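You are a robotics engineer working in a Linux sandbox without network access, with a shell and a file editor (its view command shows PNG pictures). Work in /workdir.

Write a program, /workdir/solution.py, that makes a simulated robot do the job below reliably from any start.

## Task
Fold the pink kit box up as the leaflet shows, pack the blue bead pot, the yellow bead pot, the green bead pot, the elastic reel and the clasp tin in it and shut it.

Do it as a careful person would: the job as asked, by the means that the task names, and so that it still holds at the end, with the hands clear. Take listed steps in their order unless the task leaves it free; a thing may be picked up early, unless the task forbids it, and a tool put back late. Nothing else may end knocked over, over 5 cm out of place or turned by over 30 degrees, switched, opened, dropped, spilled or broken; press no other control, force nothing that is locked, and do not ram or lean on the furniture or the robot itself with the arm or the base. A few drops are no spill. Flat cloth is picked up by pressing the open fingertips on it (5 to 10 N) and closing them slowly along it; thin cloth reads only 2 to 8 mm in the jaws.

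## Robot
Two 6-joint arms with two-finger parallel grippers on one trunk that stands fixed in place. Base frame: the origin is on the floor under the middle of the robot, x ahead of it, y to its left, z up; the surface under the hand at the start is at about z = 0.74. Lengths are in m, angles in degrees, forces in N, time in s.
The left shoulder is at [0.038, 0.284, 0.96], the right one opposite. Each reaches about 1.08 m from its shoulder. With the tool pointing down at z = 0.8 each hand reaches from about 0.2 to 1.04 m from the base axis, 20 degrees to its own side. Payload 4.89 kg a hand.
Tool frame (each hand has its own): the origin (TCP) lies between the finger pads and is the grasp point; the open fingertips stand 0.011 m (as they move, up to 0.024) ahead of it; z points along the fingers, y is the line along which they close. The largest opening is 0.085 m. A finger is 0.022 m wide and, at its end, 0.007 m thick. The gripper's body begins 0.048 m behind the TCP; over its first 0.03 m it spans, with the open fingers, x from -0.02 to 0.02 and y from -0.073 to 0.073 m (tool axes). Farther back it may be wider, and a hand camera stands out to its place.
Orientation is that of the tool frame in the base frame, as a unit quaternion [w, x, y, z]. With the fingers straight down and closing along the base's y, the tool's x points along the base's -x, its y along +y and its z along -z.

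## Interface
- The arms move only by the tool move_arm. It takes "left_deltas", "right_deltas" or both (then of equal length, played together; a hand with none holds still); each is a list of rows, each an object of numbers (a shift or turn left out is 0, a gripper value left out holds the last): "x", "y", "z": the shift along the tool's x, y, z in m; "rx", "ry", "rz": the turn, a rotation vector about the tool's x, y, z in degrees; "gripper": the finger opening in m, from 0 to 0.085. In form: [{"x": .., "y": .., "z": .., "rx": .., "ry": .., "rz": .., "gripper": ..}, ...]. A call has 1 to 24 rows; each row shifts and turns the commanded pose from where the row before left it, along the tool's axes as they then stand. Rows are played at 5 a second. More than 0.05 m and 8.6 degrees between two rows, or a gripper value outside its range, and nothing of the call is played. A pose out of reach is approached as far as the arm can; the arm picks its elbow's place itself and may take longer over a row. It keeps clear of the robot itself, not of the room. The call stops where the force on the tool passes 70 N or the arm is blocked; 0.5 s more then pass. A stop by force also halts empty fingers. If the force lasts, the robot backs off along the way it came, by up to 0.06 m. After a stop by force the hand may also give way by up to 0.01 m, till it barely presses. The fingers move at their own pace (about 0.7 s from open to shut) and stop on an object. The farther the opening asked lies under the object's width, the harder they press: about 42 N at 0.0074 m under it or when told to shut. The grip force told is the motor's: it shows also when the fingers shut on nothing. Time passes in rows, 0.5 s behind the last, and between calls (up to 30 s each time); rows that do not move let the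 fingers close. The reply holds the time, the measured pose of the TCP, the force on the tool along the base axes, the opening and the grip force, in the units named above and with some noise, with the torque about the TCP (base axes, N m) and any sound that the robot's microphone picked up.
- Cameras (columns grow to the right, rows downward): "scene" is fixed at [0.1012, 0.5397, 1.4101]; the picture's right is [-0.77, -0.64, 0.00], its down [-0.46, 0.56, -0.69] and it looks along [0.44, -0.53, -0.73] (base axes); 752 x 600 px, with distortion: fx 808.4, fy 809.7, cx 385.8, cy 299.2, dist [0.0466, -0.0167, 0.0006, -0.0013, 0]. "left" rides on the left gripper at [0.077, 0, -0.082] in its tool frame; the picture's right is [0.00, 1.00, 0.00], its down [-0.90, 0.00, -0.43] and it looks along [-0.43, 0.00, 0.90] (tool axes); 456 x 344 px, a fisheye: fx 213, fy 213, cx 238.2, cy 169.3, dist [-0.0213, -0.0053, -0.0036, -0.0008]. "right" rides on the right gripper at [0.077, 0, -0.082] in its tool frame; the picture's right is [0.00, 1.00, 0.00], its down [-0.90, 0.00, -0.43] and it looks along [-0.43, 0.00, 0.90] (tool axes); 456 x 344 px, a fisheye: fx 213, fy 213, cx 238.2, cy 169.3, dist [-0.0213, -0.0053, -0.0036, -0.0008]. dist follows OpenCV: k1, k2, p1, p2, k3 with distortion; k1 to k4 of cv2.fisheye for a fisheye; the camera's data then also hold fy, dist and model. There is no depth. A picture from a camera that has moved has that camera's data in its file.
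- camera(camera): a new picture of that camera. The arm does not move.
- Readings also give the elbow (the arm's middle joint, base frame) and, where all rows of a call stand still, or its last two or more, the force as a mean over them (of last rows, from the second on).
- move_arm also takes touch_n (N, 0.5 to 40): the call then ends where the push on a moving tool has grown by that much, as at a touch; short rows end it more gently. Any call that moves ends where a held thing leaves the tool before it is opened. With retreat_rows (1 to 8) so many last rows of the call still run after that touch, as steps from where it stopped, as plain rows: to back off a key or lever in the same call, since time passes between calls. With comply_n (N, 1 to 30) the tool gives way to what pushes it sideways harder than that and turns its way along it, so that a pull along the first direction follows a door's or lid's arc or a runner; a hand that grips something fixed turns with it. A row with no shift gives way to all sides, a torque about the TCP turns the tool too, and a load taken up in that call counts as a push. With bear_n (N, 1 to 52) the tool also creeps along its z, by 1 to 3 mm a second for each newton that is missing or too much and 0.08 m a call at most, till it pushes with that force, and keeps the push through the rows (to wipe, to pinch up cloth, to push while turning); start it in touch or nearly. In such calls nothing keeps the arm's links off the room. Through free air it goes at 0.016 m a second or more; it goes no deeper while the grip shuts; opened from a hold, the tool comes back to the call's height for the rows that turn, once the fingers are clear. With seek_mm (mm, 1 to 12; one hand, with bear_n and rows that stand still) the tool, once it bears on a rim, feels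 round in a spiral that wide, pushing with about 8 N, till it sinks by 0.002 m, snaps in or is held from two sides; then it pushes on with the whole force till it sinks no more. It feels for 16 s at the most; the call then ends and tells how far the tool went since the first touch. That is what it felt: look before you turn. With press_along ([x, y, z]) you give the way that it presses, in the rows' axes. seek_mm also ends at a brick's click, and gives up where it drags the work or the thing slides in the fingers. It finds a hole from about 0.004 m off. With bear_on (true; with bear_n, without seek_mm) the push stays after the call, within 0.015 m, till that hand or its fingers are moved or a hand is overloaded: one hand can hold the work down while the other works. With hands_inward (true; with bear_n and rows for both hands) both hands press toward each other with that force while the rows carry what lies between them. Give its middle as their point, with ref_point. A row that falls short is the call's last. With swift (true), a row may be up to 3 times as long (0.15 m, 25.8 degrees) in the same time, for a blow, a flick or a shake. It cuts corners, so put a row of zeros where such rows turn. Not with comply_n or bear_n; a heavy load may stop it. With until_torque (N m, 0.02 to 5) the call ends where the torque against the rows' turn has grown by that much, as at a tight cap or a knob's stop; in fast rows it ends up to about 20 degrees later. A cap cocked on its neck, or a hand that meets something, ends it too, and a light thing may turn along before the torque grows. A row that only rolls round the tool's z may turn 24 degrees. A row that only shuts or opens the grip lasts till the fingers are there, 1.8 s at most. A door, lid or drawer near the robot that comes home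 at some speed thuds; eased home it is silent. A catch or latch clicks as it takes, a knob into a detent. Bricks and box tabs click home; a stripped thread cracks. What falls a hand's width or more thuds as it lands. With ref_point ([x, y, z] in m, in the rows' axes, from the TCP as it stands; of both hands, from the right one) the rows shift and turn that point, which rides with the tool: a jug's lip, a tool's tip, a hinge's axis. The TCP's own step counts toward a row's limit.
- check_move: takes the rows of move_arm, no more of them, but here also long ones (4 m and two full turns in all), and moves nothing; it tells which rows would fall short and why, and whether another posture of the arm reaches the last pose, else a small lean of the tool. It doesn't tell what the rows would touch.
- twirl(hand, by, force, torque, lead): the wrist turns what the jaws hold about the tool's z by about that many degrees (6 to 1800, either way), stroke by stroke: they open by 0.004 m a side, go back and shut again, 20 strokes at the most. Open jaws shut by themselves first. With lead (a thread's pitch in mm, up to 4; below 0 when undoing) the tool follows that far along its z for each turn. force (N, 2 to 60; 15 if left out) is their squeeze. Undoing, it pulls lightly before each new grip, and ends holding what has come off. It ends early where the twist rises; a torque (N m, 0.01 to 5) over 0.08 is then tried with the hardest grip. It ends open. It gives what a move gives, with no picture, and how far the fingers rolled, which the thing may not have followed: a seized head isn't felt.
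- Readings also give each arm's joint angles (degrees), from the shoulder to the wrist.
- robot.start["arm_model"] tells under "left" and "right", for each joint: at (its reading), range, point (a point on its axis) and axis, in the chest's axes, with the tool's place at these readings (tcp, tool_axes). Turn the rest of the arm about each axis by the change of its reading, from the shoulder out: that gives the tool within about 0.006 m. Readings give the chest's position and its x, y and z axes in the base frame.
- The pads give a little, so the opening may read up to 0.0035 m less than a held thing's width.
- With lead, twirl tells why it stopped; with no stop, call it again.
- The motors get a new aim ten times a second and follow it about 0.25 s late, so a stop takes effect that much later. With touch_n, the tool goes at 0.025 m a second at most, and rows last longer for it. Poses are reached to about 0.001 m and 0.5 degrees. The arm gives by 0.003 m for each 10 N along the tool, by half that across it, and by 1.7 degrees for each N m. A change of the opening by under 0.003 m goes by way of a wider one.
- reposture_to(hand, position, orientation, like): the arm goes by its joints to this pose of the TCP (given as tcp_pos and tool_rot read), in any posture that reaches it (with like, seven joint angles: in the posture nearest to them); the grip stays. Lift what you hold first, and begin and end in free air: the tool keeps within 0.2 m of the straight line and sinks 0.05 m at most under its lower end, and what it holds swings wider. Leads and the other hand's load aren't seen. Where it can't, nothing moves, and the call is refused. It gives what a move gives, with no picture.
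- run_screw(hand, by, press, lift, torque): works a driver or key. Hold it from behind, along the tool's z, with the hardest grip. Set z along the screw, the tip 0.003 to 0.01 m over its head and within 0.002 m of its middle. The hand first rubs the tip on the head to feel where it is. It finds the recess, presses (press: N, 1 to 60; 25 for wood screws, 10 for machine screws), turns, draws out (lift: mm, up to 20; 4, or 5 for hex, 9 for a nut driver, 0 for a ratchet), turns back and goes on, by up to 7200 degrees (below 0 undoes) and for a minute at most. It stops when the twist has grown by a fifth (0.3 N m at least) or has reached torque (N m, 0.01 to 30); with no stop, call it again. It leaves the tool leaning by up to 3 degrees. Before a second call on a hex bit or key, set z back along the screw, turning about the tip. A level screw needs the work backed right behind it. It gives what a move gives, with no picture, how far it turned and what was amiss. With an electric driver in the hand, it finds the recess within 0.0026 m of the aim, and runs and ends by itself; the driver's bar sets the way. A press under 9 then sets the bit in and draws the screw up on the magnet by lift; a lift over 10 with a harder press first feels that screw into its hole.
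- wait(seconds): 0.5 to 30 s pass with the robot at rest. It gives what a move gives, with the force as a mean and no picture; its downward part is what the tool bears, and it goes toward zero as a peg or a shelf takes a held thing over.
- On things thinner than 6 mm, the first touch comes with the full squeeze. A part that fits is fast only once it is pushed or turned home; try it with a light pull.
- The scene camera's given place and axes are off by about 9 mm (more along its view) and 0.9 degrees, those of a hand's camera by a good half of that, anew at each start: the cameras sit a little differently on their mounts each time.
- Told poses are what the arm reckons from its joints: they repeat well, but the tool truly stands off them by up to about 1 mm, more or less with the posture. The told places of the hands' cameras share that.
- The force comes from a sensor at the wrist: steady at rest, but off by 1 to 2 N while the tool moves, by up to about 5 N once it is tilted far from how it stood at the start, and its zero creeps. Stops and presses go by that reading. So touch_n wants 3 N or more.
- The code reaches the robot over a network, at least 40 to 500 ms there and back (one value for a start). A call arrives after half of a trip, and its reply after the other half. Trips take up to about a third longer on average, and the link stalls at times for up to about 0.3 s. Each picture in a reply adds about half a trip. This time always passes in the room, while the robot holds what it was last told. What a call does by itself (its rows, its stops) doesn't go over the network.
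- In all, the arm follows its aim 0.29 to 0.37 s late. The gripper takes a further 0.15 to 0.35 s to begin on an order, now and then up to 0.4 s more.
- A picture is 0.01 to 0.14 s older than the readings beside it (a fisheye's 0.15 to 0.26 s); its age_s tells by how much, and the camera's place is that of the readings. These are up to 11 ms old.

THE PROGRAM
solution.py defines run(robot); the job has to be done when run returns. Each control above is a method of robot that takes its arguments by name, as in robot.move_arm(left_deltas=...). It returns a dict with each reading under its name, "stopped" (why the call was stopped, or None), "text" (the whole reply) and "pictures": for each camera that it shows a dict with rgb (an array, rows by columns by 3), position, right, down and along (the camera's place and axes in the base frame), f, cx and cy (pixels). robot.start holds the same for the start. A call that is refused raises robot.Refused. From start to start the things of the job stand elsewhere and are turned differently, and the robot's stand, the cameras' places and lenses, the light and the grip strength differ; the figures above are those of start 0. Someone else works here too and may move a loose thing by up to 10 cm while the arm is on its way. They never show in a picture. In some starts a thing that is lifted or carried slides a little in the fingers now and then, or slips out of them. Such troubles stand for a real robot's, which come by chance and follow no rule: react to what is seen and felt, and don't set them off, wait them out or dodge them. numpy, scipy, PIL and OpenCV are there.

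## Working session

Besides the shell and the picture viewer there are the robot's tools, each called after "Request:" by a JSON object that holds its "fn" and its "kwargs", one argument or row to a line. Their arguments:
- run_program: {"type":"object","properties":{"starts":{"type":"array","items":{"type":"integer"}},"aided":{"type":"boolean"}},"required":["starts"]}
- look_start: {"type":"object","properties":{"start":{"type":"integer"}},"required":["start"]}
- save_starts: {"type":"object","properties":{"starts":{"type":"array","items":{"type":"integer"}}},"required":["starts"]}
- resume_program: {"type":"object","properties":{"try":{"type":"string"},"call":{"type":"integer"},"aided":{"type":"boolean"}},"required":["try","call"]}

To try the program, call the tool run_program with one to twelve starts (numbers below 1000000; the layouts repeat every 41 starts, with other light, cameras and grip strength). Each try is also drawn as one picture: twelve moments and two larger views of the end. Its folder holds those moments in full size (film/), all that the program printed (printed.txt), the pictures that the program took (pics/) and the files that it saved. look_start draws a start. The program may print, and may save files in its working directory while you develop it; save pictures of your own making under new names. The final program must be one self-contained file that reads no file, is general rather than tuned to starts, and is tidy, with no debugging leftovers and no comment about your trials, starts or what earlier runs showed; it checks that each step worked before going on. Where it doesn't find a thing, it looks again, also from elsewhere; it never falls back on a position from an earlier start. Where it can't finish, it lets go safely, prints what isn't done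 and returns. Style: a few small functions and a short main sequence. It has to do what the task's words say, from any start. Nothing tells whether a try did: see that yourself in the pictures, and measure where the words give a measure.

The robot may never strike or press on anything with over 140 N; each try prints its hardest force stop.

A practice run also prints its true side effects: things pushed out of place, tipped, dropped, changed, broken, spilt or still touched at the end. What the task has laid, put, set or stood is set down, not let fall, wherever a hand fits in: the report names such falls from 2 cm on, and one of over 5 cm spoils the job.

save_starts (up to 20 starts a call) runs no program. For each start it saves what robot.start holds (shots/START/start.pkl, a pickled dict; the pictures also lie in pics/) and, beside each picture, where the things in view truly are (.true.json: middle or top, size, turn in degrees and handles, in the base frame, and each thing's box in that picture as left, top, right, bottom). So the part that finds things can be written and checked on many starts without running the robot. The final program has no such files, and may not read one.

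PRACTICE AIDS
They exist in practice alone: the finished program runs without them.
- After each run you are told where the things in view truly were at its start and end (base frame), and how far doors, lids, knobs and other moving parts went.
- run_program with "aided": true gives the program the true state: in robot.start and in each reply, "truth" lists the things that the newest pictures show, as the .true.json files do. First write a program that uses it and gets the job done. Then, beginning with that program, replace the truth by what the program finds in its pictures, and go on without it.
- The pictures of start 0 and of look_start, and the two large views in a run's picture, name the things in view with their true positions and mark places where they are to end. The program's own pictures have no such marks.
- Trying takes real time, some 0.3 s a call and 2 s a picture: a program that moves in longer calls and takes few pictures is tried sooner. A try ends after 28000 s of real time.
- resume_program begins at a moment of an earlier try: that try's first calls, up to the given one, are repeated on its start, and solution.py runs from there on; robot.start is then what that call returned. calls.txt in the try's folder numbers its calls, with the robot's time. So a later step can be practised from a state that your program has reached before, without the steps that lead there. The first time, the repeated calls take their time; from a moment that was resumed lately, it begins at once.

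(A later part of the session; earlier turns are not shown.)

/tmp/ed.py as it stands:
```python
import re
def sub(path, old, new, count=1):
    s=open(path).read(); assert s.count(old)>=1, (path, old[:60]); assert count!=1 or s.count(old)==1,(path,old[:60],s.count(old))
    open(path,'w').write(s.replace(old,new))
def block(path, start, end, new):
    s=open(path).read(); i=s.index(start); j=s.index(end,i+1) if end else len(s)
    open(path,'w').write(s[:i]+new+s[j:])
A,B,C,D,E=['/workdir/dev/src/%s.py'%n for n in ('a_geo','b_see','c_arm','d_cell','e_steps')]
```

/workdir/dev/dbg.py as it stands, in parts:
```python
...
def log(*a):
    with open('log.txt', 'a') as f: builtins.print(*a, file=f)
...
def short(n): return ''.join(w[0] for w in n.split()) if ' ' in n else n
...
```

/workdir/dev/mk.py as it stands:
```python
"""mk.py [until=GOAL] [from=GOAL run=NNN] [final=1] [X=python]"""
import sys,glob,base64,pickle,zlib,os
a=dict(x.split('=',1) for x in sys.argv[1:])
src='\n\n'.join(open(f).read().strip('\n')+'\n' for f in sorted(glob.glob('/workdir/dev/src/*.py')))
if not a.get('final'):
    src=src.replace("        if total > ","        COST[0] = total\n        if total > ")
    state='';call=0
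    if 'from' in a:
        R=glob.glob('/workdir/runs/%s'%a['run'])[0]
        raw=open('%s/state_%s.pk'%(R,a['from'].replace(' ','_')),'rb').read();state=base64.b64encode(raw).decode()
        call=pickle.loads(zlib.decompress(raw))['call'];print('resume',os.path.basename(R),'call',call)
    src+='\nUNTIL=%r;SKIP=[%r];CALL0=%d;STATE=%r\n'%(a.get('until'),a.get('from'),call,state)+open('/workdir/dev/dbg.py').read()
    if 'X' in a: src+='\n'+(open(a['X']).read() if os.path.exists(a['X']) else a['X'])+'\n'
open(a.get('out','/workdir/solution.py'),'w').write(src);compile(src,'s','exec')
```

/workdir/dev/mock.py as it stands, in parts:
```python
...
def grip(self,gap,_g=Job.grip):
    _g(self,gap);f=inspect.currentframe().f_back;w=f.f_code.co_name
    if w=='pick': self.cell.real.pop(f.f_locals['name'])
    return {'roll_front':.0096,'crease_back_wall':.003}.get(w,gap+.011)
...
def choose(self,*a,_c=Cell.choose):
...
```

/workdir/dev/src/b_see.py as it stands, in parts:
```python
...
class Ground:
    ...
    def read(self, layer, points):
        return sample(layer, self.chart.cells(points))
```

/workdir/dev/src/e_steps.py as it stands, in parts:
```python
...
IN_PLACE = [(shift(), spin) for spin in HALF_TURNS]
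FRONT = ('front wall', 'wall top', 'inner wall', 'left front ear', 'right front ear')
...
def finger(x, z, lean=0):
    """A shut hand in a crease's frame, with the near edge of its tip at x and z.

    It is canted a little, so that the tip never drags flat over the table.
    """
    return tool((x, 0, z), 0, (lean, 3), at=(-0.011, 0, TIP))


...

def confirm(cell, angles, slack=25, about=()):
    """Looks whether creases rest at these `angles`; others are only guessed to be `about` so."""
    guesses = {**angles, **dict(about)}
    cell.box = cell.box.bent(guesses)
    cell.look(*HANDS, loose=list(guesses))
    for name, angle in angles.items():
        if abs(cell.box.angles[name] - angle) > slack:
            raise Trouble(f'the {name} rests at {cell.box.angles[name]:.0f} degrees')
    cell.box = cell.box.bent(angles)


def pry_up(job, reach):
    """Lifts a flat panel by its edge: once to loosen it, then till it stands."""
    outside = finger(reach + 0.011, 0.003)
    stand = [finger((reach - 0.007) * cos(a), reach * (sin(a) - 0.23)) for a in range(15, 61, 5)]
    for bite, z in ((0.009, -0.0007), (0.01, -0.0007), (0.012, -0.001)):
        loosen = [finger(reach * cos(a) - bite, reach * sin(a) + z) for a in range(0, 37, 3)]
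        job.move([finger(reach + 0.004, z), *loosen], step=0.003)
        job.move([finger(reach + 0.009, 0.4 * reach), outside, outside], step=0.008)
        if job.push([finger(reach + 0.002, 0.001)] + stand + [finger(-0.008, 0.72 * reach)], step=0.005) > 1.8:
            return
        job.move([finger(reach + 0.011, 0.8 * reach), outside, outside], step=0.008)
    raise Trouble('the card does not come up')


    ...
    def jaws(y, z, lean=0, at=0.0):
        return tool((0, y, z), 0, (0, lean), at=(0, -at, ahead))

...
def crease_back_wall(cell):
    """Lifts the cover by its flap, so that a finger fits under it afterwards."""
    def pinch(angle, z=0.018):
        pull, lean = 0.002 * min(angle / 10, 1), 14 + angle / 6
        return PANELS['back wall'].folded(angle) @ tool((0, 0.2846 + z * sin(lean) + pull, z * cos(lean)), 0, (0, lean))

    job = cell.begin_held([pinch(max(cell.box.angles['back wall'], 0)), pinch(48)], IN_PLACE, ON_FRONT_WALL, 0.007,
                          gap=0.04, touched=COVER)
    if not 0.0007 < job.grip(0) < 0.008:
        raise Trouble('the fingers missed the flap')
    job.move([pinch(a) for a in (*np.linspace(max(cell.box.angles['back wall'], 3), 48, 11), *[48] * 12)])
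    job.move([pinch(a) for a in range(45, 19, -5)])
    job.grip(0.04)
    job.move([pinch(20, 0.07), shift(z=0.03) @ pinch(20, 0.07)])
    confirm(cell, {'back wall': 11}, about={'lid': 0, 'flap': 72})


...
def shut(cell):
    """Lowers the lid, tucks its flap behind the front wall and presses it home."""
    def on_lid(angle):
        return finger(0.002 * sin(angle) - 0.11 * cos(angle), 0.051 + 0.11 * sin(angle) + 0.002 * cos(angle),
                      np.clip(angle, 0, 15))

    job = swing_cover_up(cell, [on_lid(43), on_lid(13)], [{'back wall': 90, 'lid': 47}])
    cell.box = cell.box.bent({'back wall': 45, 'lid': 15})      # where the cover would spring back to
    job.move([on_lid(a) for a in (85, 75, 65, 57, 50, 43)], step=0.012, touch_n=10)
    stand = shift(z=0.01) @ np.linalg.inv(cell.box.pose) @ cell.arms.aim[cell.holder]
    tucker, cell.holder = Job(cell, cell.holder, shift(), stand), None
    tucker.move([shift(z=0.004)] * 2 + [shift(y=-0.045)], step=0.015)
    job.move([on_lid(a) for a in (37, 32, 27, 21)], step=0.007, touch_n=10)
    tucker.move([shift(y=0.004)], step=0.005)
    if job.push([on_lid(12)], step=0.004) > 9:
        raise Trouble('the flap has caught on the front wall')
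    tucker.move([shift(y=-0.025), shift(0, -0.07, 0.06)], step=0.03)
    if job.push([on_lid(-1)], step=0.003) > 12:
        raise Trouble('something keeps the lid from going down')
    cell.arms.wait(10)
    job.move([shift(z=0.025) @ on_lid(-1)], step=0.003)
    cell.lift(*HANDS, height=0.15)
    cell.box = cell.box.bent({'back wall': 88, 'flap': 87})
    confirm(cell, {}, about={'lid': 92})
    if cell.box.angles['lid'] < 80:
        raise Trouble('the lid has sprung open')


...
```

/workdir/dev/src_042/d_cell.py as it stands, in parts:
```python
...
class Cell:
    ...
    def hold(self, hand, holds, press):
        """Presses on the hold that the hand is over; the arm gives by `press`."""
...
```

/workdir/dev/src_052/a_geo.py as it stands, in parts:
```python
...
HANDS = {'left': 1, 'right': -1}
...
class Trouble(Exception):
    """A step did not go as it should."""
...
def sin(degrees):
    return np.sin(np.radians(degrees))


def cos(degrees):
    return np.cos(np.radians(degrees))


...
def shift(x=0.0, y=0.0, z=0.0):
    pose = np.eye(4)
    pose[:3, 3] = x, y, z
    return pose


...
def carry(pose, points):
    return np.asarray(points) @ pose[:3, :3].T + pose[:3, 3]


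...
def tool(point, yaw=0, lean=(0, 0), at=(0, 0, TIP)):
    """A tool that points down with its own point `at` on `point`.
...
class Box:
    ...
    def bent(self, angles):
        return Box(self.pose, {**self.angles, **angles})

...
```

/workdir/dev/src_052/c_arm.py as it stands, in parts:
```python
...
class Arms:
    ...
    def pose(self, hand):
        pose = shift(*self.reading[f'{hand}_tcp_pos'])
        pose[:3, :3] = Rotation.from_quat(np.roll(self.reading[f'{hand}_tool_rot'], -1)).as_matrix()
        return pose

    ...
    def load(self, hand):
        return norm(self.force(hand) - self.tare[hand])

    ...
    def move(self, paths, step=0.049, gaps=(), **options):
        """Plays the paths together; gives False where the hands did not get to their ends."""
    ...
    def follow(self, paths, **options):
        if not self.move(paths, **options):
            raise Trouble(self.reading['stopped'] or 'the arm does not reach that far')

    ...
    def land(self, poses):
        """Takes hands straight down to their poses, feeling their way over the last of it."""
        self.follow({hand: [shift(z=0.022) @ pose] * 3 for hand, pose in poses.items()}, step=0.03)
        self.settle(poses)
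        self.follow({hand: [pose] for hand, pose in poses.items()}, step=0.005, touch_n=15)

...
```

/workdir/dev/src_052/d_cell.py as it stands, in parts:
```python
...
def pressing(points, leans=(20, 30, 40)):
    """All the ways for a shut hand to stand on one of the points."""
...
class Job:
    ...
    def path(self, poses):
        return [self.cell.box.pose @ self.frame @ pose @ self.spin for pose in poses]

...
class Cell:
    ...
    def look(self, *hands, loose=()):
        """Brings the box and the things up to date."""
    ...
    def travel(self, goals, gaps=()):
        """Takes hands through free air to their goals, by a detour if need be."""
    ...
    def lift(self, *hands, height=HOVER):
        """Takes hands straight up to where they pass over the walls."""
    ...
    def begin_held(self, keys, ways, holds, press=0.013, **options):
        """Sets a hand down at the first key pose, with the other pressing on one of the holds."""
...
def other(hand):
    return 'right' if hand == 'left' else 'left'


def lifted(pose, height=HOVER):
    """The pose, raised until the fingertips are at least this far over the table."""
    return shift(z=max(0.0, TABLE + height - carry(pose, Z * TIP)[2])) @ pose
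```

```bash
cd /workdir && python3 - <<'EOF'
exec(open('/tmp/ed.py').read())
block(E,'def confirm(','def pry_up','''def measure(cell, guesses):
    """Looks at which angles these creases rest."""
    cell.box = cell.box.bent(guesses)
    cell.look(*HANDS, loose=list(guesses))
    return cell.box.angles


def confirm(cell, angles, slack=25, about=()):
    """Looks whether creases rest at these `angles`; others are only guessed to be `about` so."""
    seen = measure(cell, {**angles, **dict(about)})
    for name, angle in angles.items():
        if abs(seen[name] - angle) > slack:
            raise Trouble(f'the {name} rests at {seen[name]:.0f} degrees')
    cell.box = cell.box.bent(angles)


''')
sub(E,"    confirm(cell, {'back wall': 11}, about={'lid': 0, 'flap': 72})","""    if measure(cell, {'back wall': 14, 'lid': 0, 'flap': 72})['back wall'] < 6:
        raise Trouble('the back wall has fallen flat again')""")
sub(E,"""    confirm(cell, {}, about={'lid': 92})
    if cell.box.angles['lid'] < 80:""","""    if measure(cell, {'lid': 92})['lid'] < 80:""")
EOF
grep -n "inner wall rolled" -A12 runs/052_start5/log.txt | cut -c1-220; awk '$1>=117 && $1<=136' runs/052_start5/moves.txt | cut -c1-170; echo; grep -n "inner wall rolled" -A8 runs/052_start3/log.txt | cut -c1-220; grep roll_front runs/052_start3/moves.txt | cut -c1-170
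```

```text
38:== inner wall rolled over  call 116 t 252 real 427
39-  116 choose left spin 0 at [0. 0.] | other tip [0.9 4.  0.6] lean [-17.  10.] yaw -30 | cost 7.3 (0.3s)
40-  120 look err[ 0.4 -0.3  0.2] fw=35/33
41-== right wing in  call 131 t 286 real 545
42-  132 choose left spin 0 at [0. 0.] | other tip [ 0.  10.8 13.3] lean [-14.   8.] yaw -22 | cost 0.5 (0.0s)
43-  134 look err[ 1.4 -0.3 -0.8] fw=90/52 wt=82/29 iw=97/74
44-  [136] ['land', 'land'] stopped in row 4 (left hand): the force on the tool changed by as much as was asked; the commanded pose now lies on the row's line, as far along as the tool got
45-PRINT right wing in: stopped in row 4 (left hand): the force on the tool changed by as much as was asked; the commanded pose now lies on the row's line, as far along as the tool got
46-  139 look err[-0.5 -1.2 -0.7] moved[-1.9  1.1  0.1] fw=41/46 wt=50/29 iw=93/74 rfe=91/86
47-  139 choose right spin 0 at [0. 0.] | other tip [ -4.6 -39.   30. ] lean [0. 0.] yaw -0 | cost 1.2 (0.0s)
48-  141 look err[-0.5 -1.2 -0.7]
49-  [143] ['land', 'land'] stopped in row 4 (right hand): the force on the tool changed by as much as was asked; the commanded pose now lies on the row's line, as far along as the tool got
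50-PRINT right wing in: stopped in row 4 (right hand): the force on the tool changed by as much as was asked; the commanded pose now lies on the row's line, as far along as the tool got
117 254.5 begin_held>begin>lift l0 F[ 0.1  0.3 -0.1] g0.0000 r4 F[ 0.2 -0.6  0.1] g0.0000
118 258.6 begin_held>begin>travel l17 F[0.  0.  0.4] g0.0456 r17 F[ 1.2 -0.4  0.3] g0.0000
121 261.6 roll_front>begin_held>land l5 F[0.6 0.  0. ] g0.0456 r5 F[ 1.2 -0.6  0.1] g0.0000
122 263.3 roll_front>begin_held>land l5 F[0.1 0.6 0.2] g0.0456 r5 F[ 0.8 -0.4  0.2] g0.0000
123 265.6 roll_front>begin_held l0 F[0.1 0.7 0.4] g0.0456 r8 F[-7.1 -7.4 43.5] g0.0000
124 267.9 roll_front l8 F[ 0.6  1.8 -0.3] g0.0452 r0 F[-6.5 -6.4 43.4] g0.0000
125 270.6 roll_front l10 F[-0.1  0.7  3.4] g0.0467 r0 F[-5.4 -5.1 43.5] g0.0000
126 273.5 roll_front l11 F[ 0.8 -1.2  2.6] g0.0460 r0 F[-5.4 -5.5 43.2] g0.0000
127 278.5 roll_front l21 F[ -0.8 -11.6  -3.3] g0.0475 r0 F[-2.4 13.2 39.6] g0.0000
128 280.2 roll_front l5 F[ 0.2 -0.5  0.2] g0.0456 r0 F[-2.5 12.1 40.1] g0.0000
129 282.4 roll_front>grip l1 F[ 0.5 11.8  0. ] g0.0106 r0 F[-1.3  4.3 40.6] g0.0000
130 284.3 roll_front l6 F[ 0.6 11.1  0.4] g0.0091 r0 F[-1.   2.  40.8] g0.0000
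131 286.2 roll_front>grip l1 F[-0.2 -0.5  1.2] g0.0452 r0 F[-1.   2.3 40.4] g0.0000
132 290.1 make_room>begin>lift l4 F[ 0.5  0.1 -0.6] g0.0452 r4 F[ 0.5 -0.8 -0.2] g0.0000
133 291.8 make_room>begin>travel l5 F[ 0.   0.  -0.3] g0.0353 r5 F[ 1.2 -0.5 -0.2] g0.0000
135 293.9 make_room>land>land l4 F[0.8 0.  1.6] g0.0353 r0 F[ 0.9 -0.6  0.4] g0.0000
136 295.1 make_room>land>land l5 F[0.3 1.6 3. ] g0.0357 r0 F[ 0.4 -1.   0.3] g0.0000

32:== inner wall rolled over  call 100 t 260 real 480
33-  100 choose left spin 0 at [0. 0.] | other tip [0.9 4.  0.6] lean [-17.  10.] yaw -30 | cost 7.5 (0.2s)
34-  104 look err[0.7 0.7 0.2] fw=35/35
35-== right wing in  call 115 t 300 real 521
36-  116 choose left spin 0 at [ 7.2 24.2] | other tip [-2.6 19.2  0.7] lean [-20.   0.] yaw -32 | cost 1.5 (0.3s)
37-  119 look err[-0.4 -0.  -0. ] moved[-2.  -3.8 -0.2] fw=90/? wt=82/? iw=97/?
38-  131 look err[-0.4 -2.3  0.2] moved[ 1.7 -3.4  1.3] rw=87/89
39-== left wing in  call 131 t 354 real 583
40-  131 choose right spin 180 at [-7.2 20.2] | other tip [ 3.1 24.4  0.9] lean [ 0. 40.] yaw 24 | cost 3.0 (0.3s)
105 272.8 roll_front>begin_held>land l5 F[0.5 0.2 0.1] g0.0448 r5 F[0.4 0.3 0.1] g0.0000
106 274.7 roll_front>begin_held>land l5 F[ 0.3 -0.2  0.1] g0.0448 r5 F[ 0.5 -0.1  0.1] g0.0000
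107 277.1 roll_front>begin_held l0 F[ 0.5  0.  -0.1] g0.0448 r7 F[-8.9 -3.3 38. ] g0.0000
108 280.5 roll_front l8 F[1.1 1.4 0.8] g0.0448 r0 F[-8.3 -2.8 37.7] g0.0000
109 283.4 roll_front l10 F[ 1.6 -0.2  3. ] g0.0451 r0 F[-7.8 -0.6 38. ] g0.0000
110 286.6 roll_front l11 F[-0.9 -1.6  3.2] g0.0451 r0 F[-6.9 -0.1 37.6] g0.0000
111 291.8 roll_front l21 F[-11.9  -7.6   9.4] g0.0475 r0 F[ 4.5  4.  33.8] g0.0000
112 293.7 roll_front l5 F[ 0.4  0.2 -0.6] g0.0448 r0 F[ 3.7  3.4 34.7] g0.0000
113 295.5 roll_front>grip l1 F[ 9.4  7.4 -0.2] g0.0092 r0 F[ 0.2  0.8 35.9] g0.0000
114 297.7 roll_front l6 F[ 9.   6.9 -0.8] g0.0092 r0 F[-0.5  0.3 36.2] g0.0000
115 299.9 roll_front>grip l1 F[ 0.1  0.2 -0.5] g0.0451 r0 F[-0.3  0.4 35.5] g0.0000
```

```bash
cd /workdir && for R in runs/04[5-9]* runs/05[12]*; do [ -f $R/log.txt ] || continue; grep -q "inner wall rolled" $R/log.txt || continue; echo "$(basename $R): $(grep -i 'click' $R/log.txt | cut -c1-110 | tr '\n' ' ')"; grep roll_front $R/moves.txt | grep -E " [lr]2[0-9] " | tail -2| cut -c1-120; done
```

```text
045_start20: 
045_start24:   [162] ['roll_front'] heard: click, click 
148 370.9 roll_front l22 F[-0.4  0.7  4.4] g0.0456 r0 F[ 0.7 -0.7 25.7] g0.0000
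162 403.7 roll_front l21 F[-9.5 -9.4  6.4] g0.0472 r0 F[ 4.   7.2 24.9] g0.0000
045_start28:   [112] ['roll_front'] heard: click, click 
112 283.2 roll_front l21 F[ -2.  -12.5   7.3] g0.0485 r0 F[-1.4  6.3 32.1] g0.0000
045_start37:   [134] ['roll_front'] heard: click, click 
134 295.9 roll_front l0 F[-6.  -6.6 32.6] g0.0000 r21 F[ 2.  11.5  8.8] g0.0475
045_start4:   [206] ['crease_back_wall', 'begin_held'] heard: click, click 
131 307.5 roll_front l21 F[-20.9  -5.   20.5] g0.0501 r0 F[ 9.6  3.2 22. ] g0.0000
135 320.5 roll_front l21 F[-14.5  -3.8  11.6] g0.0484 r0 F[ 6.   1.4 23. ] g0.0000
051_start0:   [119] ['roll_front'] heard: click, click 
119 306.3 roll_front l21 F[-10.4  -9.7   7.7] g0.0473 r0 F[-0.2  4.6 38.9] g0.0000
051_start20:   [156] ['roll_front'] heard: click, click 
155 396.6 roll_front l21 F[ -7.2 -11.8   7.3] g0.0476 r0 F[-6.7  5.4 49.9] g0.0000
051_start24:   [128] ['roll_front'] heard: click, click 
128 324.5 roll_front l21 F[-6.8 -7.4  4.8] g0.0468 r0 F[ 1.1  5.  35.7] g0.0000
051_start28:   [113] ['roll_front'] heard: click, click 
113 288.3 roll_front l21 F[ -1.5 -15.1   7.6] g0.0487 r0 F[-2.4  7.4 42.5] g0.0000
051_start37:   [121] ['roll_front'] heard: click, click 
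120 271.8 roll_front l0 F[-7.4 -6.7 40.3] g0.0000 r21 F[ 1.7 15.3  7.5] g0.0490
051_start4:   [131] ['roll_front'] heard: click, click 
131 304.3 roll_front l21 F[-8.5 -1.9  4.6] g0.0468 r0 F[ 4.4  2.2 31. ] g0.0000
052_start1: 
052_start10:   [193] ['crease_back_wall', 'begin_held'] heard: click, click 
135 318.7 roll_front l21 F[-9.9 -4.6  6.3] g0.0464 r0 F[ 2.9  5.  24.7] g0.0000
052_start15:   [147] ['roll_front'] heard: click, click 
147 332.6 roll_front l21 F[  3.  -10.1   6.3] g0.0476 r0 F[-3.5  4.6 33.2] g0.0000
052_start16:   [184] ['crease_back_wall', 'begin_held'] heard: click, click 
127 335.9 roll_front l21 F[-7.6 -4.1  7. ] g0.0464 r0 F[ 5.3  2.8 21.6] g0.0000
052_start2:   [155] ['roll_front'] heard: click, click 
155 330.2 roll_front l21 F[ -4.2 -12.    8.5] g0.0473 r0 F[-5.1  4.2 45.4] g0.0000
052_start21:   [140] ['roll_front'] heard: click, click 
140 301.2 roll_front l21 F[ -3.2 -10.2   6.1] g0.0484 r0 F[-4.6  2.3 43.1] g0.0000
052_start3:   [177] ['crease_back_wall', 'begin_held'] heard: click, click 
111 291.8 roll_front l21 F[-11.9  -7.6   9.4] g0.0475 r0 F[ 4.5  4.  33.8] g0.0000
052_start5: 
127 278.5 roll_front l21 F[ -0.8 -11.6  -3.3] g0.0475 r0 F[-2.4 13.2 39.6] g0.0000
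052_start8:   [119] ['roll_front'] heard: click, click 
119 294.5 roll_front l21 F[-6.5 -5.6  5.3] g0.0475 r0 F[ 0.1  7.3 28.4] g0.0000
```

```bash
cd /workdir && python3 - <<'EOF'
exec(open('/tmp/ed.py').read())
block(E,'def roll_front(','def crease_back_wall','''def jaws(y, z, lean=0, at=0.0):
    """An open hand across the front wall, placed by a point `at` this far toward its inner finger."""
    return tool((0, y, z), 0, (0, lean), at=(0, -at, 0.0212))


def roll_front(cell):
    """Rolls the inner wall over the front ears and clicks its tabs into the floor."""
    wall = [jaws(-0.083 - 0.09 * cos(a), 0.09 * sin(a), -10, 0.029) for a in np.linspace(35, 90, 8)]
    over = [jaws(-0.079 + 0.044 * sin(a), 0.053 + 0.04 * cos(a), -10 * cos(a), 0.029) for a in range(0, 91, 10)]
    seat = [jaws(y, z, 3, 0.0225) for y, z in ((-.054, .005), (-.062, .005), *[(-.083, .012)] * 3, (-.083, .004))]
    start, astride = jaws(-0.185, 0.05, -10, 0.029), jaws(-0.078, 0.018)
    job = cell.begin_held([start, wall[-1], over[-1], seat[0]], IN_PLACE, cell.holds([(0, 0.045, 0)]), 0.016,
                          gap=0.045, touched=FRONT)
    job.move(wall)
    job.move(over)
    cell.box = cell.box.bent(dict(zip(FRONT, (89.5, 82, 97, 90, 90))))
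    job.move([jaws(-0.066, 0.04), astride], step=0.004)
    for _ in range(3):
        job.move(seat, step=0.003)
        job.move([astride], step=0.006)
        if cell.arms.clicks >= 2:
            return
        if 0.006 < job.grip(0) < 0.0125:
            return press_tabs_home(cell, job)
        job.grip(0.045)
    raise Trouble('the tabs do not reach their slots')


def press_tabs_home(cell, job):
    """Presses on the front wall's top while the working hand keeps the wall together."""
    holds = pressing([(x, -0.077, 0.053) for x in (-0.055, 0.055)])
    cell.lift(cell.holder)
    job.grip(0.011)
    cell.join(job, holds[abs(holds[:, 1, :2]).max(axis=1) > 0.999], 0.011)
    job.grip(0.045)
    cell.lift(*HANDS)
    if cell.arms.clicks < 2:
        confirm(cell, {'front wall': 89.5}, slack=15)


''')
block(D,"        self.arms.land({job.hand: job.path(keys)[0], helper","    def still_holds",'''        self.arms.land({job.hand: job.path(keys)[0], helper: shift(z=0.004) @ hold})
        self.bear(helper, hold, press)
        return job

    def join(self, job, holds, press):
        """Makes the other hand press on one of the holds while the working hand stays."""
        helper, here = other(job.hand), np.linalg.inv(self.box.pose) @ self.arms.aim[job.hand]
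        *_, hold = self.choose([here], [(shift(), shift())], holds, 0, self.touched, (), {job.hand: 0})
        self.travel({helper: lifted(hold)})
        self.arms.land({helper: shift(z=0.007) @ hold})
        self.bear(helper, hold, press)

    def bear(self, hand, hold, press):
        """Presses on the card by aiming that much deeper than the hold."""
        self.holder = hand
        self.arms.follow({hand: [shift(z=-press) @ hold] * 3}, step=0.004)
        if self.arms.load(hand) < 1200 * press:
            raise Trouble('the holding hand does not bear on the card')

''')
EOF
cat dev/mock.py; python3 dev/mk.py from="inner wall rolled over" run=052_start5 until="right wing in"
```

```text
import sys,glob,time;sys.path.insert(0,'/workdir/dev')
from lay import layout
src=''.join(open(f).read() for f in sorted(glob.glob('/workdir/dev/src/*.py')))
exec(src.replace("        if total > ","        COST.append(total)\n        if not V and total > "))
np.set_printoptions(precision=2,suppress=True,linewidth=200)
COST=[];V='-v' in sys.argv
def ground_of(box,T):
    sh=[t for t in T if t['name']=='orange t-shirt'];lf=[t for t in T if t['name']=='leaflet']
    g=Ground.__new__(Ground);g.chart=ch=Chart(box.pose[:3,3],.6,.005);P=ch.points()
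    top=np.ones(P.shape[:2],np.uint8);top[0]=0;bas=np.zeros_like(top);lea=bas.copy()
    if sh:
        d=np.subtract(sh[0]['neck'],sh[0]['own_corners'][3]);a=np.degrees(np.arctan2(d[1],d[0])-np.arctan2(.188,-.066))
        F=shift(*sh[0]['neck'][:2])@turn(Z,a)@shift(-.007,-.099);L=carry(np.linalg.inv(F),P)
        top=np.uint8((L[...,0]>-.238)&(L[...,1]>-.744)&(L[...,0]<.5));bas=np.uint8((abs(L[...,0])<.115)&(abs(L[...,1])<.145))
    if lf:
        L=carry(np.linalg.inv(shift(*lf[0]['centre'])@turn(Z,lf[0]['yaw'])),P);lea=np.uint8((abs(L[...,0])<.21)&(L[...,1]>-.097)&(L[...,1]<.15))
    depth=ndimage.distance_transform_edt;taken=bas|lea;taken[0,0]=1
    g.inland=(depth(top)-depth(1-top))*.005;g.room=(depth(1-taken)-depth(taken))*.005
    h=np.minimum(.03-1.7*g.room,np.where(bas,.07,.28));g.clutter=(P+Z*h[...,None])[::2,::2][taken[::2,::2]>0]
    return g,'T'*bool(sh)+'L'*bool(lf)
class Robot:
    Refused=KeyError
    def __init__(s,d): s.start=d;s.t=0
    def move_arm(s,**k):
        for h in HANDS:
            for r in k.get(h+'_deltas',[]): assert norm([r['x'],r['y'],r['z']])<=.05 and norm([r['rx'],r['ry'],r['rz']])<=8.6
        s.t+=.8+.2*len(k.get('left_deltas') or k['right_deltas']);return dict(s.start,stopped=None,text='')
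    def wait(s,seconds): s.t+=seconds;return s.start
W={}
def mv(self,paths,*a,_m=Arms.move,**k):
    n=len(next(iter(paths.values())))
    B={h:arm_balls(h,np.array(paths.get(h,[self.aim[h]]*n)),dict(k.get('gaps',())).get(h,self.gap[h])) for h in HANDS}
    (l,r,_),(q,_,_)=B.values()
    W['hh']=min(W.get('hh',9),(norm(l[:,:,None]-q[:,None])-r-r[:,None]).min())
    for h in paths:
        W['ob']=min(W.get('ob',9),(TREE.query(B[h][0],distance_upper_bound=.1)[0]-r).min());W['roll']=max(W.get('roll',0),abs(roll_of(h,np.array(paths[h]))).max());W['sp']=min(W.get('sp',9),B[h][2].min()+.006)
    return _m(self,paths,*a,**k)
Arms.move=mv
Arms.pose=lambda self,h,_p=Arms.pose:self.aim[h] if hasattr(self,'aim') else _p(self,h)
import inspect
def push(self,poses,**k): self.move(poses+poses[-1:]*3,**k);return 30 if inspect.currentframe().f_back.f_code.co_name=='hold' else 5
Job.push=push
Arms.load=lambda s,h:30
def grip(self,gap,_g=Job.grip):
    _g(self,gap);f=inspect.currentframe().f_back;w=f.f_code.co_name
    if w=='pick': self.cell.real.pop(f.f_locals['name'])
    return {'roll_front':.0096,'crease_back_wall':.003}.get(w,gap+.011)
Job.grip=grip
def look(self,*h,**k): self.things.update(self.real);return dict(self.real)
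Cell.look=look;Cell.note_things=look
class P0: pink=np.zeros((9,9));pixels=staticmethod(lambda p:p[:,:2])
Cell.picture=lambda s,h:P0
Arms.opening=lambda s,h:.06
def choose(self,*a,_c=Cell.choose):
    hand,way,stand=_c(self,*a);S=np.linalg.inv(self.box.pose)@stand
    if V: print('    %s spin %.0f | other tip %s lean %s yaw %.0f | %.1f'%(hand,np.degrees(np.arctan2(way[1][1,0],way[1][0,0])),carry(S,Z*TIP)*100,np.degrees(np.arcsin(-S[:2,2])).round(),np.degrees(np.arctan2(S[1,0],S[0,0])),COST[-1]))
    if V and COST[-1]>30:
        P=np.array(Job(self,None,*way).path(a[0]));c,r,sp=arm_balls(hand,P,a[3]);c2,r2,sp2=arm_balls(other(hand),stand,0)
        O=self.obstacles(a[4]);d,i=O.query(c);d=d-r;k=np.unravel_index(d.argmin(),d.shape);d2,i2=self.obstacles((),a[5]).query(c2);d2=d2-r2
        hh=norm(c[:,:,None]-c2)-r[:,None]-r2;kk=np.unravel_index(hh.argmin(),hh.shape)
        print('    WHY',goal,hand,'spare',(sp*1e3).round(),'roll',roll_of(hand,P).round(),'ob %.0f key%d ball%d at'%(d.min()*1e3,*k),O.data[i[k]],'| other sp %.0f ob %.0f b%d | hh %.0f'%(sp2*1e3,d2.min()*1e3,d2.argmin(),hh.min()*1e3),*kk)
    return hand,way,stand
Cell.choose=choose
for s in [int(a) for a in sys.argv[1:] if a!='-v'] or range(40):
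    d,T,c,yaw=layout(s);r=Robot(d);cell=Cell(r);cell.box=Box(shift(c.real,c.imag,TABLE)@turn(Z,yaw));cell.ground,has=ground_of(cell.box,T)
    TREE=cKDTree(np.vstack([cell.ground.clutter,TRUNK]))
    its=[t for n in('bead pot','elastic reel','clasp tin') for t in T if t['name']==n];its=its[:1]*(5-len(its))+its
    cell.real={n:shift(*t['centre'][:2],TABLE)@turn(Z,t['yaw']+90) for n,t in zip(THINGS,its)};cell.things=dict(cell.real)
    for h,p in zip(HANDS,sorted(carry(cell.box.pose,[(0,-.1,.13),(0,.2,.13)]),key=lambda p:-p[1])): cell.arms.aim[h]=tool(p,180);cell.arms.gap[h]=0
    msg='';t0=time.time()
    for goal,room,f,a in list(steps())[1:]:
        W.clear();COST.clear();p0=cell.box.pose
        if V: print(goal)
        try:
            if room: make_room(cell,*room)
            f(cell,*a)
        except Trouble as e: msg+=' [%s FAIL %.0f]'%(goal,max(COST));continue
        if p0 is not cell.box.pose: D=np.linalg.inv(p0)@cell.box.pose;msg+=' '+''.join(w[0] for w in goal.split())+'(%.0f,%.0f,%.0f)'%(*D[:2,3]*100,np.degrees(np.arctan2(D[1,0],D[0,0])))
        bad=['c%.0f'%max(COST)]*int(max(COST,default=0)>40) if COST else []
        bad+=['%s%.0f'%(k,W[k]*1e3) for k in('hh','ob','sp') if W.get(k,9)<.006]+['%s%.0f'%(k,W[k]) for k,l in(('roll',163),) if W.get(k,0)>l]
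        if bad: msg+=' [%s %s]'%(goal,' '.join(bad))
    print(s,has,'yaw %.0f x %.2f t %.0f cpu %.0f'%(yaw,c.real,r.t,time.time()-t0),msg,flush=True)
resume 052_start5 call 116
```

Request:
{"fn": "resume_program", "kwargs": {
  "try": "052_start5",
  "call": 116,
  "aided": true
}}

```text
start 5: the program ran to its end; ended at 361 s after 55 calls; force stops 0; side effects: none; picture: runs/056_start5/film.png
truly, at the start (base frame, m): pink kit box middle [0.329, 0.001, 0.741], turned -178.0 degrees; bead pot middle [0.538, 0.217, 0.748], turned -121.0 degrees; pink kit box inside top [0.329, -0.001, 0.743], turned -178.0 degrees; bead pot middle [0.54, 0.302, 0.748], turned 74.0 degrees; bead pot middle [0.548, -0.155, 0.748], turned 107.0 degrees; elastic reel middle [0.553, 0.075, 0.748], turned -115.0 degrees; clasp tin middle [0.521, -0.085, 0.748], turned -1.0 degrees; pink kit box left lid wing middle [0.427, -0.208, 0.741], turned to 0.0 degrees (shut 90.0, open 0.0); pink kit box left back ear middle [0.433, -0.102, 0.741], turned to 0.0 degrees (shut 90.0, open 0.0); pink kit box lid middle [0.335, -0.207, 0.741], turned to -0.0 degrees (shut 90.0, open 0.0); pink kit box left front ear middle [0.427, 0.111, 0.741], turned to -0.0 degrees (shut 90.0, open 0.0); pink kit box lid flap middle [0.338, -0.304, 0.741], turned to -0.0 degrees (shut 90.0, open 0.0); leaflet middle [0.738, 0.024, 0.873], turned -85.0 degrees; orange t-shirt middle [0.437, 0.474, 0.77], its own corners (two of the hem, then the upper outer ends) [[0.455, 0.466, 0.745], [0.421, 0.525, 0.745], [0.399, 0.561, 0.749], [0.503, 0.401, 0.745]], the middle of its top edge [0.437, 0.589, 0.745], 24% lying open; pink kit box back wall middle [0.332, -0.106, 0.741], turned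 to -0.0 degrees (shut 90.0, open 0.0); pink kit box left side middle [0.43, 0.004, 0.741], turned to -0.0 degrees (shut 90.0, open 0.0)
truly, at the end (base frame, m): pink kit box middle [0.391, 0.308, 0.775], turned 171.0 degrees; bead pot middle [0.538, 0.217, 0.748], turned -121.0 degrees; pink kit box inside top [0.391, 0.306, 0.776], turned 171.0 degrees; bead pot middle [0.54, 0.302, 0.748], turned 74.0 degrees; bead pot middle [0.548, -0.155, 0.748], turned 107.0 degrees; elastic reel middle [0.553, 0.075, 0.748], turned -115.0 degrees; clasp tin middle [0.521, -0.085, 0.748], turned -1.0 degrees; pink kit box inner wall middle [0.405, 0.387, 0.843], turned to 74.6 degrees (shut 90.0, open 0.0); pink kit box front wall middle [0.406, 0.4, 0.809], turned to 51.1 degrees (shut 90.0, open 0.0); pink kit box left front ear middle [0.451, 0.374, 0.812], turned to 86.8 degrees (shut 90.0, open 0.0); pink kit box right side middle [0.315, 0.316, 0.801], turned to 87.7 degrees (shut 90.0, open 0.0); pink kit box left side middle [0.468, 0.292, 0.798], turned to 88.1 degrees (shut 90.0, open 0.0); orange t-shirt middle [0.437, 0.474, 0.77], its own corners (two of the hem, then the upper outer ends) [[0.455, 0.466, 0.745], [0.421, 0.525, 0.745], [0.399, 0.561, 0.749], [0.503, 0.401, 0.745]], the middle of its top edge [0.437, 0.589, 0.745], 24% lying open; grey basket middle [0.43, 0.49, 0.76], turned -90.0 degrees; pink kit box right back ear middle [0.33, 0.233, 0.789], turned to 86.5 degrees (shut 90.0, open 0.0); pink kit box left back ear middle [0.428, 0.217, 0.786], turned to 84.0 degrees (shut 90.0, open 0.0)
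truly, parts that move: pink kit box left lid wing turns from 90 (shut) to 0 (open) degrees: 0 at the start, 0 to 0 on the way, 0 at the end; pink kit box left back ear turns from 90 (shut) to 0 (open) degrees: 0 at the start, -29.9 to 164.9 on the way, 84 at the end; pink kit box lid turns from 90 (shut) to 0 (open) degrees: -0 at the start, -1.8 to -0 on the way, -0.9 at the end; pink kit box left front ear turns from 90 (shut) to 0 (open) degrees: -0 at the start, -29.9 to 167 on the way, 86.8 at the end; pink kit box lid flap turns from 90 (shut) to 0 (open) degrees: -0 at the start, -0 to 0.4 on the way, 0.4 at the end; pink kit box back wall turns from 90 (shut) to 0 (open) degrees: -0 at the start, -0 to 0.5 on the way, 0.4 at the end; pink kit box left side turns from 90 (shut) to 0 (open) degrees: -0 at the start, -0 to 147.2 on the way, 88.1 at the end; pink kit box inner wall turns from 90 (shut) to 0 (open) degrees: -0 at the start, -0 to 127.1 on the way, 74.6 at the end
inner wall rolled over: stopped in row 24 (left hand): the held thing left the tool; the commanded pose is now the measured one
inner wall rolled over: there is no room for the hands
inner wall rolled over: there is no room for the hands
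inner wall rolled over: there is no room for the hands
inner wall rolled over: there is no room for the hands
Not done: inner wall rolled over, right wing in, left wing in, flap in, back wall creased, back wall up, blue bead pot packed, yellow bead pot packed, green bead pot packed, elastic reel packed, clasp tin packed, lid shut
```

```bash
cd /workdir && cut -c1-220 runs/056_start5/log.txt | head -20; cut -c1-150 runs/056_start5/moves.txt | head -30
```

```text
== inner wall rolled over  call 116 t 252 real 0
  116 choose left spin 0 at [0. 0.] | other tip [0.9 4.  0.6] lean [-17.  10.] yaw -30 | cost 7.3 (0.3s)
  120 look err[ 0.4 -0.3  0.2] fw=35/33 iw=22/18 rs=86/88 rfe=88/89 rbe=88/88 ls=86/88 lfe=88/? lbe=88/85
  131 choose left spin 0 at [0. 0.] | other tip [-4.7 -7.7  6. ] lean [-40.  -0.] yaw 180 | cost 14.1 (0.0s)
  [133] ['join', 'travel'] stopped in row 24 (left hand): the held thing left the tool; the commanded pose is now the measured one
PRINT inner wall rolled over: stopped in row 24 (left hand): the held thing left the tool; the commanded pose is now the measured one
  137 lookFAIL err[ 0.9 24.8 -7.8] fw=90/88 wt=82/38 iw=97/116 lfe=90/90
PRINT inner wall rolled over: there is no room for the hands
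  152 lookFAIL err[253.8 203.5  -6.3] moved[258.6 109.5  -4.6] iw=97/112
  [155] ['look_round', 'travel'] the left upper arm leant on something, up to 5 N
  [158] ['look_round', 'travel'] the left upper arm leant on something, up to 5 N
PRINT inner wall rolled over: there is no room for the hands
  166 look err[-331.8  189.8   12.8] moved[-600.9 -257.4   18.1] fw=56/85 iw=97/102
PRINT inner wall rolled over: there is no room for the hands
  [167] ['let_go'] heard: thud
  169 look err[-349.2  123.4   22.2] fw=56/51 wt=81/33 iw=97/75 lfe=90/87
PRINT inner wall rolled over: there is no room for the hands
== hands clear  call 169 t 355 real 158
FINAL fw51 wt33 iw75 bw0 lid-1 flap0 rs88 rfe88 rbe86 ls88 lfe87 lbe84
FINAL 168 b-148,-17,8 b-159,67,8 b-227,433,8 c-190,368,8 e-196,205,8
117 253.9 begin_held>begin>lift l0 F[ 0.1  0.2 -0.2] g0.0000 r4 F[-0.1 -0.3  0. ] g0.0000
118 258.0 begin_held>begin>travel l17 F[0.4 0.1 0. ] g0.0456 r17 F[ 1.2 -0.1  0.3] g0.0000
121 261.3 roll_front>begin_held>land l5 F[0.2 0.3 0.1] g0.0456 r5 F[ 1.2 -0.2  0.2] g0.0000
122 263.0 roll_front>begin_held>land l5 F[0.2 0.7 0.3] g0.0456 r5 F[ 1.3 -0.4 -0.3] g0.0000
123 265.3 roll_front>begin_held>bear l0 F[0.2 0.4 0.4] g0.0456 r8 F[-9.  -5.4 44. ] g0.0000
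124 268.5 roll_front l8 F[-0.1  1.4  1.4] g0.0452 r0 F[-8.5 -5.  44. ] g0.0000
125 271.3 roll_front l10 F[0.  1.1 3.5] g0.0467 r0 F[-8.4 -5.  44.1] g0.0000
126 274.2 roll_front l11 F[-0.4 -0.9  2.8] g0.0460 r0 F[-7.9 -4.9 43.7] g0.0000
127 279.1 roll_front l21 F[ -0.4 -12.5  -3. ] g0.0475 r0 F[-2.5 15.1 40.5] g0.0000
128 280.9 roll_front l5 F[-0.8 -1.   0.1] g0.0456 r0 F[-2.7 13.5 39.9] g0.0000
129 283.0 roll_front>grip l1 F[ 0.7  9.8 -0.1] g0.0103 r0 F[-1.2  5.5 40.8] g0.0000
130 284.6 roll_front>press_tabs_home>lift l0 F[-0.2  0.8  0.2] g0.0091 r4 F[ 0.8 -0.7 -0.3] g0.0000
131 286.1 roll_front>press_tabs_home>grip l1 F[-0.2  0.9  1.2] g0.0129 r0 F[ 1.2 -0.6 -0.1] g0.0000
132 291.7 press_tabs_home>join>travel l0 F[ 0.5  0.1 -0.1] g0.0122 r24 F[ 0.4 -0.8  0.3] g0.0000
133 297.2 press_tabs_home>join>travel l0 F[-0.1  4.4 -1.2] g0.0118 r24 F[ 1.1 -5.2  0.1] g0.0000
134 299.4 let_go l1 F[-0.3  0.6  0.4] g0.0232 r0 F[ 1.4 -0.9 -1.3] g0.0000
135 302.2 let_go>lift l7 F[ 0.1  1.5 -0.3] g0.0224 r7 F[ 0.9 -0.9 -1.4] g0.0000
140 310.6 find_box>look_round>travel l24 F[ 0.9 -0.4 -0.9] g0.0091 r24 F[ 0.1 -0.6 -0.3] g0.0000
141 314.8 find_box>look_round>travel l13 F[ 0.5 -0.1 -0.6] g0.0091 r13 F[ 0.1 -0.4  0. ] g0.0000
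144 320.0 find_box>look_round>travel l21 F[ 0.3  0.1 -0.6] g0.0091 r21 F[-0.1 -0.3  0. ] g0.0000
147 323.4 find_box>look_round>travel l12 F[ 0.4 -0.3 -0.3] g0.0091 r12 F[-0.3 -0.5 -0.1] g0.0000
150 330.8 let_go l1 F[ 0.4 -0.4  0. ] g0.0224 r0 F[ 0.1 -0.7 -0.2] g0.0000
155 336.6 find_box>look_round>travel l17 F[ 4.7 -2.3 -0.6] g0.0198 r17 F[ 0.1 -1.4  0.4] g0.0000
158 341.7 find_box>look_round>travel l21 F[-0.1 -0.1 -0.2] g0.0091 r21 F[ 0.  -0.4  0.2] g0.0000
161 345.1 find_box>look_round>travel l12 F[ 0.1 -0.1 -0.9] g0.0091 r12 F[-0.2 -0.5  0. ] g0.0000
164 352.1 let_go l1 F[ 0.2 -0.3 -0.3] g0.0228 r0 F[ 0.  -0.4  0.3] g0.0000
167 355.1 let_go l1 F[0.  0.  0.2] g0.0353 r0 F[ 0.2 -0.4  0.3] g0.0000
170 360.9 park>park>travel l14 F[ 0.2 -0.1 -0.4] g0.0353 r14 F[-0.7  0.1  0.2] g0.0000
```

View /workdir/runs/056_start5/film.png

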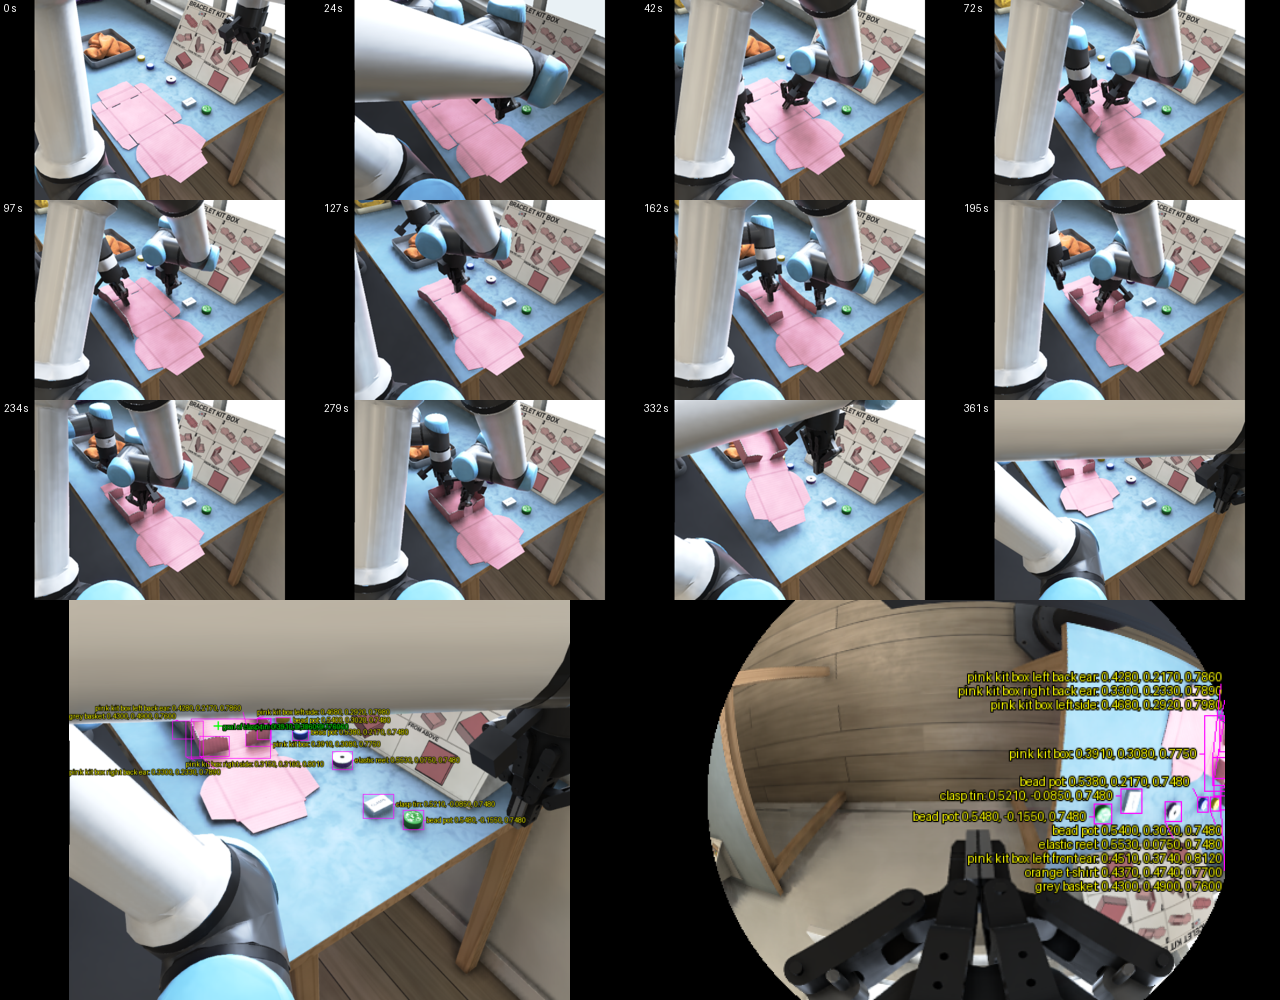

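```bash
cd /workdir && cat > dev/x_tab.py <<'EOF'
def peek(cell, tag=''):
    spy = cell.arms.robot; last = spy.last
    spy.camera(camera=cell.holder)
    log('   peek', spy.n, tag, *['%s=%.1f' % (short(n), spy.truth[n]['now']) for n in FRONT if n in spy.truth and spy.truth[n]['n'] == spy.n], 'boxy %.1f' % (1e3*carry(np.linalg.inv(cell.box.pose), spy.truth['pink kit box']['centre'])[1]), *['%s F%s g%.4f' % (h[0], np.array(last[h + '_wrist_force']) @ cell.box.pose[:3,:3], last[h+'_finger_gap']) for h in HANDS])
def roll_front(cell):
    wall = [jaws(-0.083 - 0.09 * cos(a), 0.09 * sin(a), -10, 0.029) for a in np.linspace(35, 90, 8)]
    over = [jaws(-0.079 + 0.044 * sin(a), 0.053 + 0.04 * cos(a), -10 * cos(a), 0.029) for a in range(0, 91, 10)]
    seat = [jaws(y, z, 3, 0.0225) for y, z in ((-.054, .005), (-.062, .005), *[(-.083, .012)] * 3, (-.083, .004))]
    start, astride = jaws(-0.185, 0.05, -10, 0.029), jaws(-0.078, 0.018)
    job = cell.begin_held([start, wall[-1], over[-1], seat[0]], IN_PLACE, cell.holds([(0, 0.045, 0)]), 0.016,
                          gap=0.045, touched=FRONT)
    job.move(wall)
    job.move(over); peek(cell, 'over')
    cell.box = cell.box.bent(dict(zip(FRONT, (89.5, 82, 97, 90, 90))))
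    job.move([jaws(-0.066, 0.04), astride], step=0.004); peek(cell, 'astride')
    job.move(seat[:2], step=0.003); peek(cell, 'seat62')
    job.move([jaws(-.0725, .0085, 3, .0225)], step=0.003); peek(cell, 'seat72')
    job.move(seat[2:5], step=0.003); peek(cell, 'seat83')
    job.move(seat[5:], step=0.003); peek(cell, 'down')
    job.move([jaws(-0.078, 0.02)], step=0.006); peek(cell, 'astride')
    job.grip(0); peek(cell, 'pinch')
    for z in (.014, .01, .007, .004):
        job.move([jaws(-0.078, z)], step=0.003); peek(cell, 'drag %.3f' % z)
    job.move([astride], step=0.003)
    job.grip(0.045); peek(cell, 'open')
    raise StopIteration
EOF
python3 dev/mk.py from="inner wall rolled over" run=052_start5 X=dev/x_tab.py
```

```text
resume 052_start5 call 116
```

Request:
{"fn": "resume_program", "kwargs": {
  "try": "052_start5",
  "call": 116,
  "aided": true
}}

```text
start 5: the program ran to its end; ended at 295 s after 35 calls; force stops 0; side effects: kit box is still touched; kit box inner is still touched; picture: runs/057_start5/film.png
truly, at the start (base frame, m): pink kit box middle [0.329, 0.001, 0.741], turned -178.0 degrees; bead pot middle [0.538, 0.217, 0.748], turned -121.0 degrees; pink kit box inside top [0.329, -0.001, 0.743], turned -178.0 degrees; bead pot middle [0.54, 0.302, 0.748], turned 74.0 degrees; bead pot middle [0.548, -0.155, 0.748], turned 107.0 degrees; elastic reel middle [0.553, 0.075, 0.748], turned -115.0 degrees; clasp tin middle [0.521, -0.085, 0.748], turned -1.0 degrees; pink kit box left lid wing middle [0.427, -0.208, 0.741], turned to 0.0 degrees (shut 90.0, open 0.0); pink kit box left back ear middle [0.433, -0.102, 0.741], turned to 0.0 degrees (shut 90.0, open 0.0); pink kit box lid middle [0.335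, -0.207, 0.741], turned to -0.0 degrees (shut 90.0, open 0.0); pink kit box left front ear middle [0.427, 0.111, 0.741], turned to -0.0 degrees (shut 90.0, open 0.0); pink kit box lid flap middle [0.338, -0.304, 0.741], turned to -0.0 degrees (shut 90.0, open 0.0); leaflet middle [0.738, 0.024, 0.873], turned -85.0 degrees; orange t-shirt middle [0.437, 0.474, 0.77], its own corners (two of the hem, then the upper outer ends) [[0.455, 0.466, 0.745], [0.421, 0.525, 0.745], [0.399, 0.561, 0.749], [0.503, 0.401, 0.745]], the middle of its top edge [0.437, 0.589, 0.745], 24% lying open; pink kit box back wall middle [0.332, -0.106, 0.741], turned to -0.0 degrees (shut 90.0, open 0.0); pink kit box left side middle [0.43, 0.004, 0.741], turned to -0.0 degrees (shut 90.0, open 0.0)
truly, at the end (base frame, m): pink kit box middle [0.357, 0.033, 0.741], turned -179.0 degrees; bead pot middle [0.538, 0.217, 0.748], turned -121.0 degrees; pink kit box inside top [0.357, 0.031, 0.743], turned -179.0 degrees; bead pot middle [0.54, 0.302, 0.748], turned 74.0 degrees; bead pot middle [0.548, -0.155, 0.748], turned 107.0 degrees; elastic reel middle [0.553, 0.075, 0.748], turned -115.0 degrees; clasp tin middle [0.521, -0.085, 0.748], turned -1.0 degrees; pink kit box inner wall middle [0.357, 0.1, 0.775], turned to 106.4 degrees (shut 90.0, open 0.0); pink kit box front wall middle [0.357, 0.116, 0.767], turned to 87.7 degrees (shut 90.0, open 0.0); pink kit box wall top middle [0.357, 0.114, 0.794], turned to 46.6 degrees (shut 90.0, open 0.0); pink kit box right front ear middle [0.309, 0.111, 0.767], turned to 89.5 degrees (shut 90.0, open 0.0); pink kit box left front ear middle [0.404, 0.112, 0.767], turned to 89.5 degrees (shut 90.0, open 0.0); pink kit box right back ear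 middle [0.309, -0.047, 0.767], turned to 87.9 degrees (shut 90.0, open 0.0); pink kit box left back ear middle [0.407, -0.047, 0.767], turned to 85.3 degrees (shut 90.0, open 0.0); pink kit box back wall middle [0.358, -0.074, 0.742], turned to 0.6 degrees (shut 90.0, open 0.0); pink kit box right side middle [0.281, 0.032, 0.767], turned to 89.4 degrees (shut 90.0, open 0.0)
truly, parts that move: pink kit box left lid wing turns from 90 (shut) to 0 (open) degrees: 0 at the start, 0 to 0 on the way, 0 at the end; pink kit box left back ear turns from 90 (shut) to 0 (open) degrees: 0 at the start, 0 to 85.3 on the way, 85.3 at the end; pink kit box lid turns from 90 (shut) to 0 (open) degrees: -0 at the start, -0 to -0 on the way, -0 at the end; pink kit box left front ear turns from 90 (shut) to 0 (open) degrees: -0 at the start, -0 to 90.1 on the way, 89.5 at the end; pink kit box lid flap turns from 90 (shut) to 0 (open) degrees: -0 at the start, -0 to -0 on the way, -0 at the end; pink kit box back wall turns from 90 (shut) to 0 (open) degrees: -0 at the start, -0 to 1 on the way, 0.6 at the end; pink kit box left side turns from 90 (shut) to 0 (open) degrees: -0 at the start, -0 to 87.9 on the way, 87.6 at the end; pink kit box right back ear turns from 90 (shut) to 0 (open) degrees: 88 at the start, 87.9 to 88 on the way, 87.9 at the end
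```

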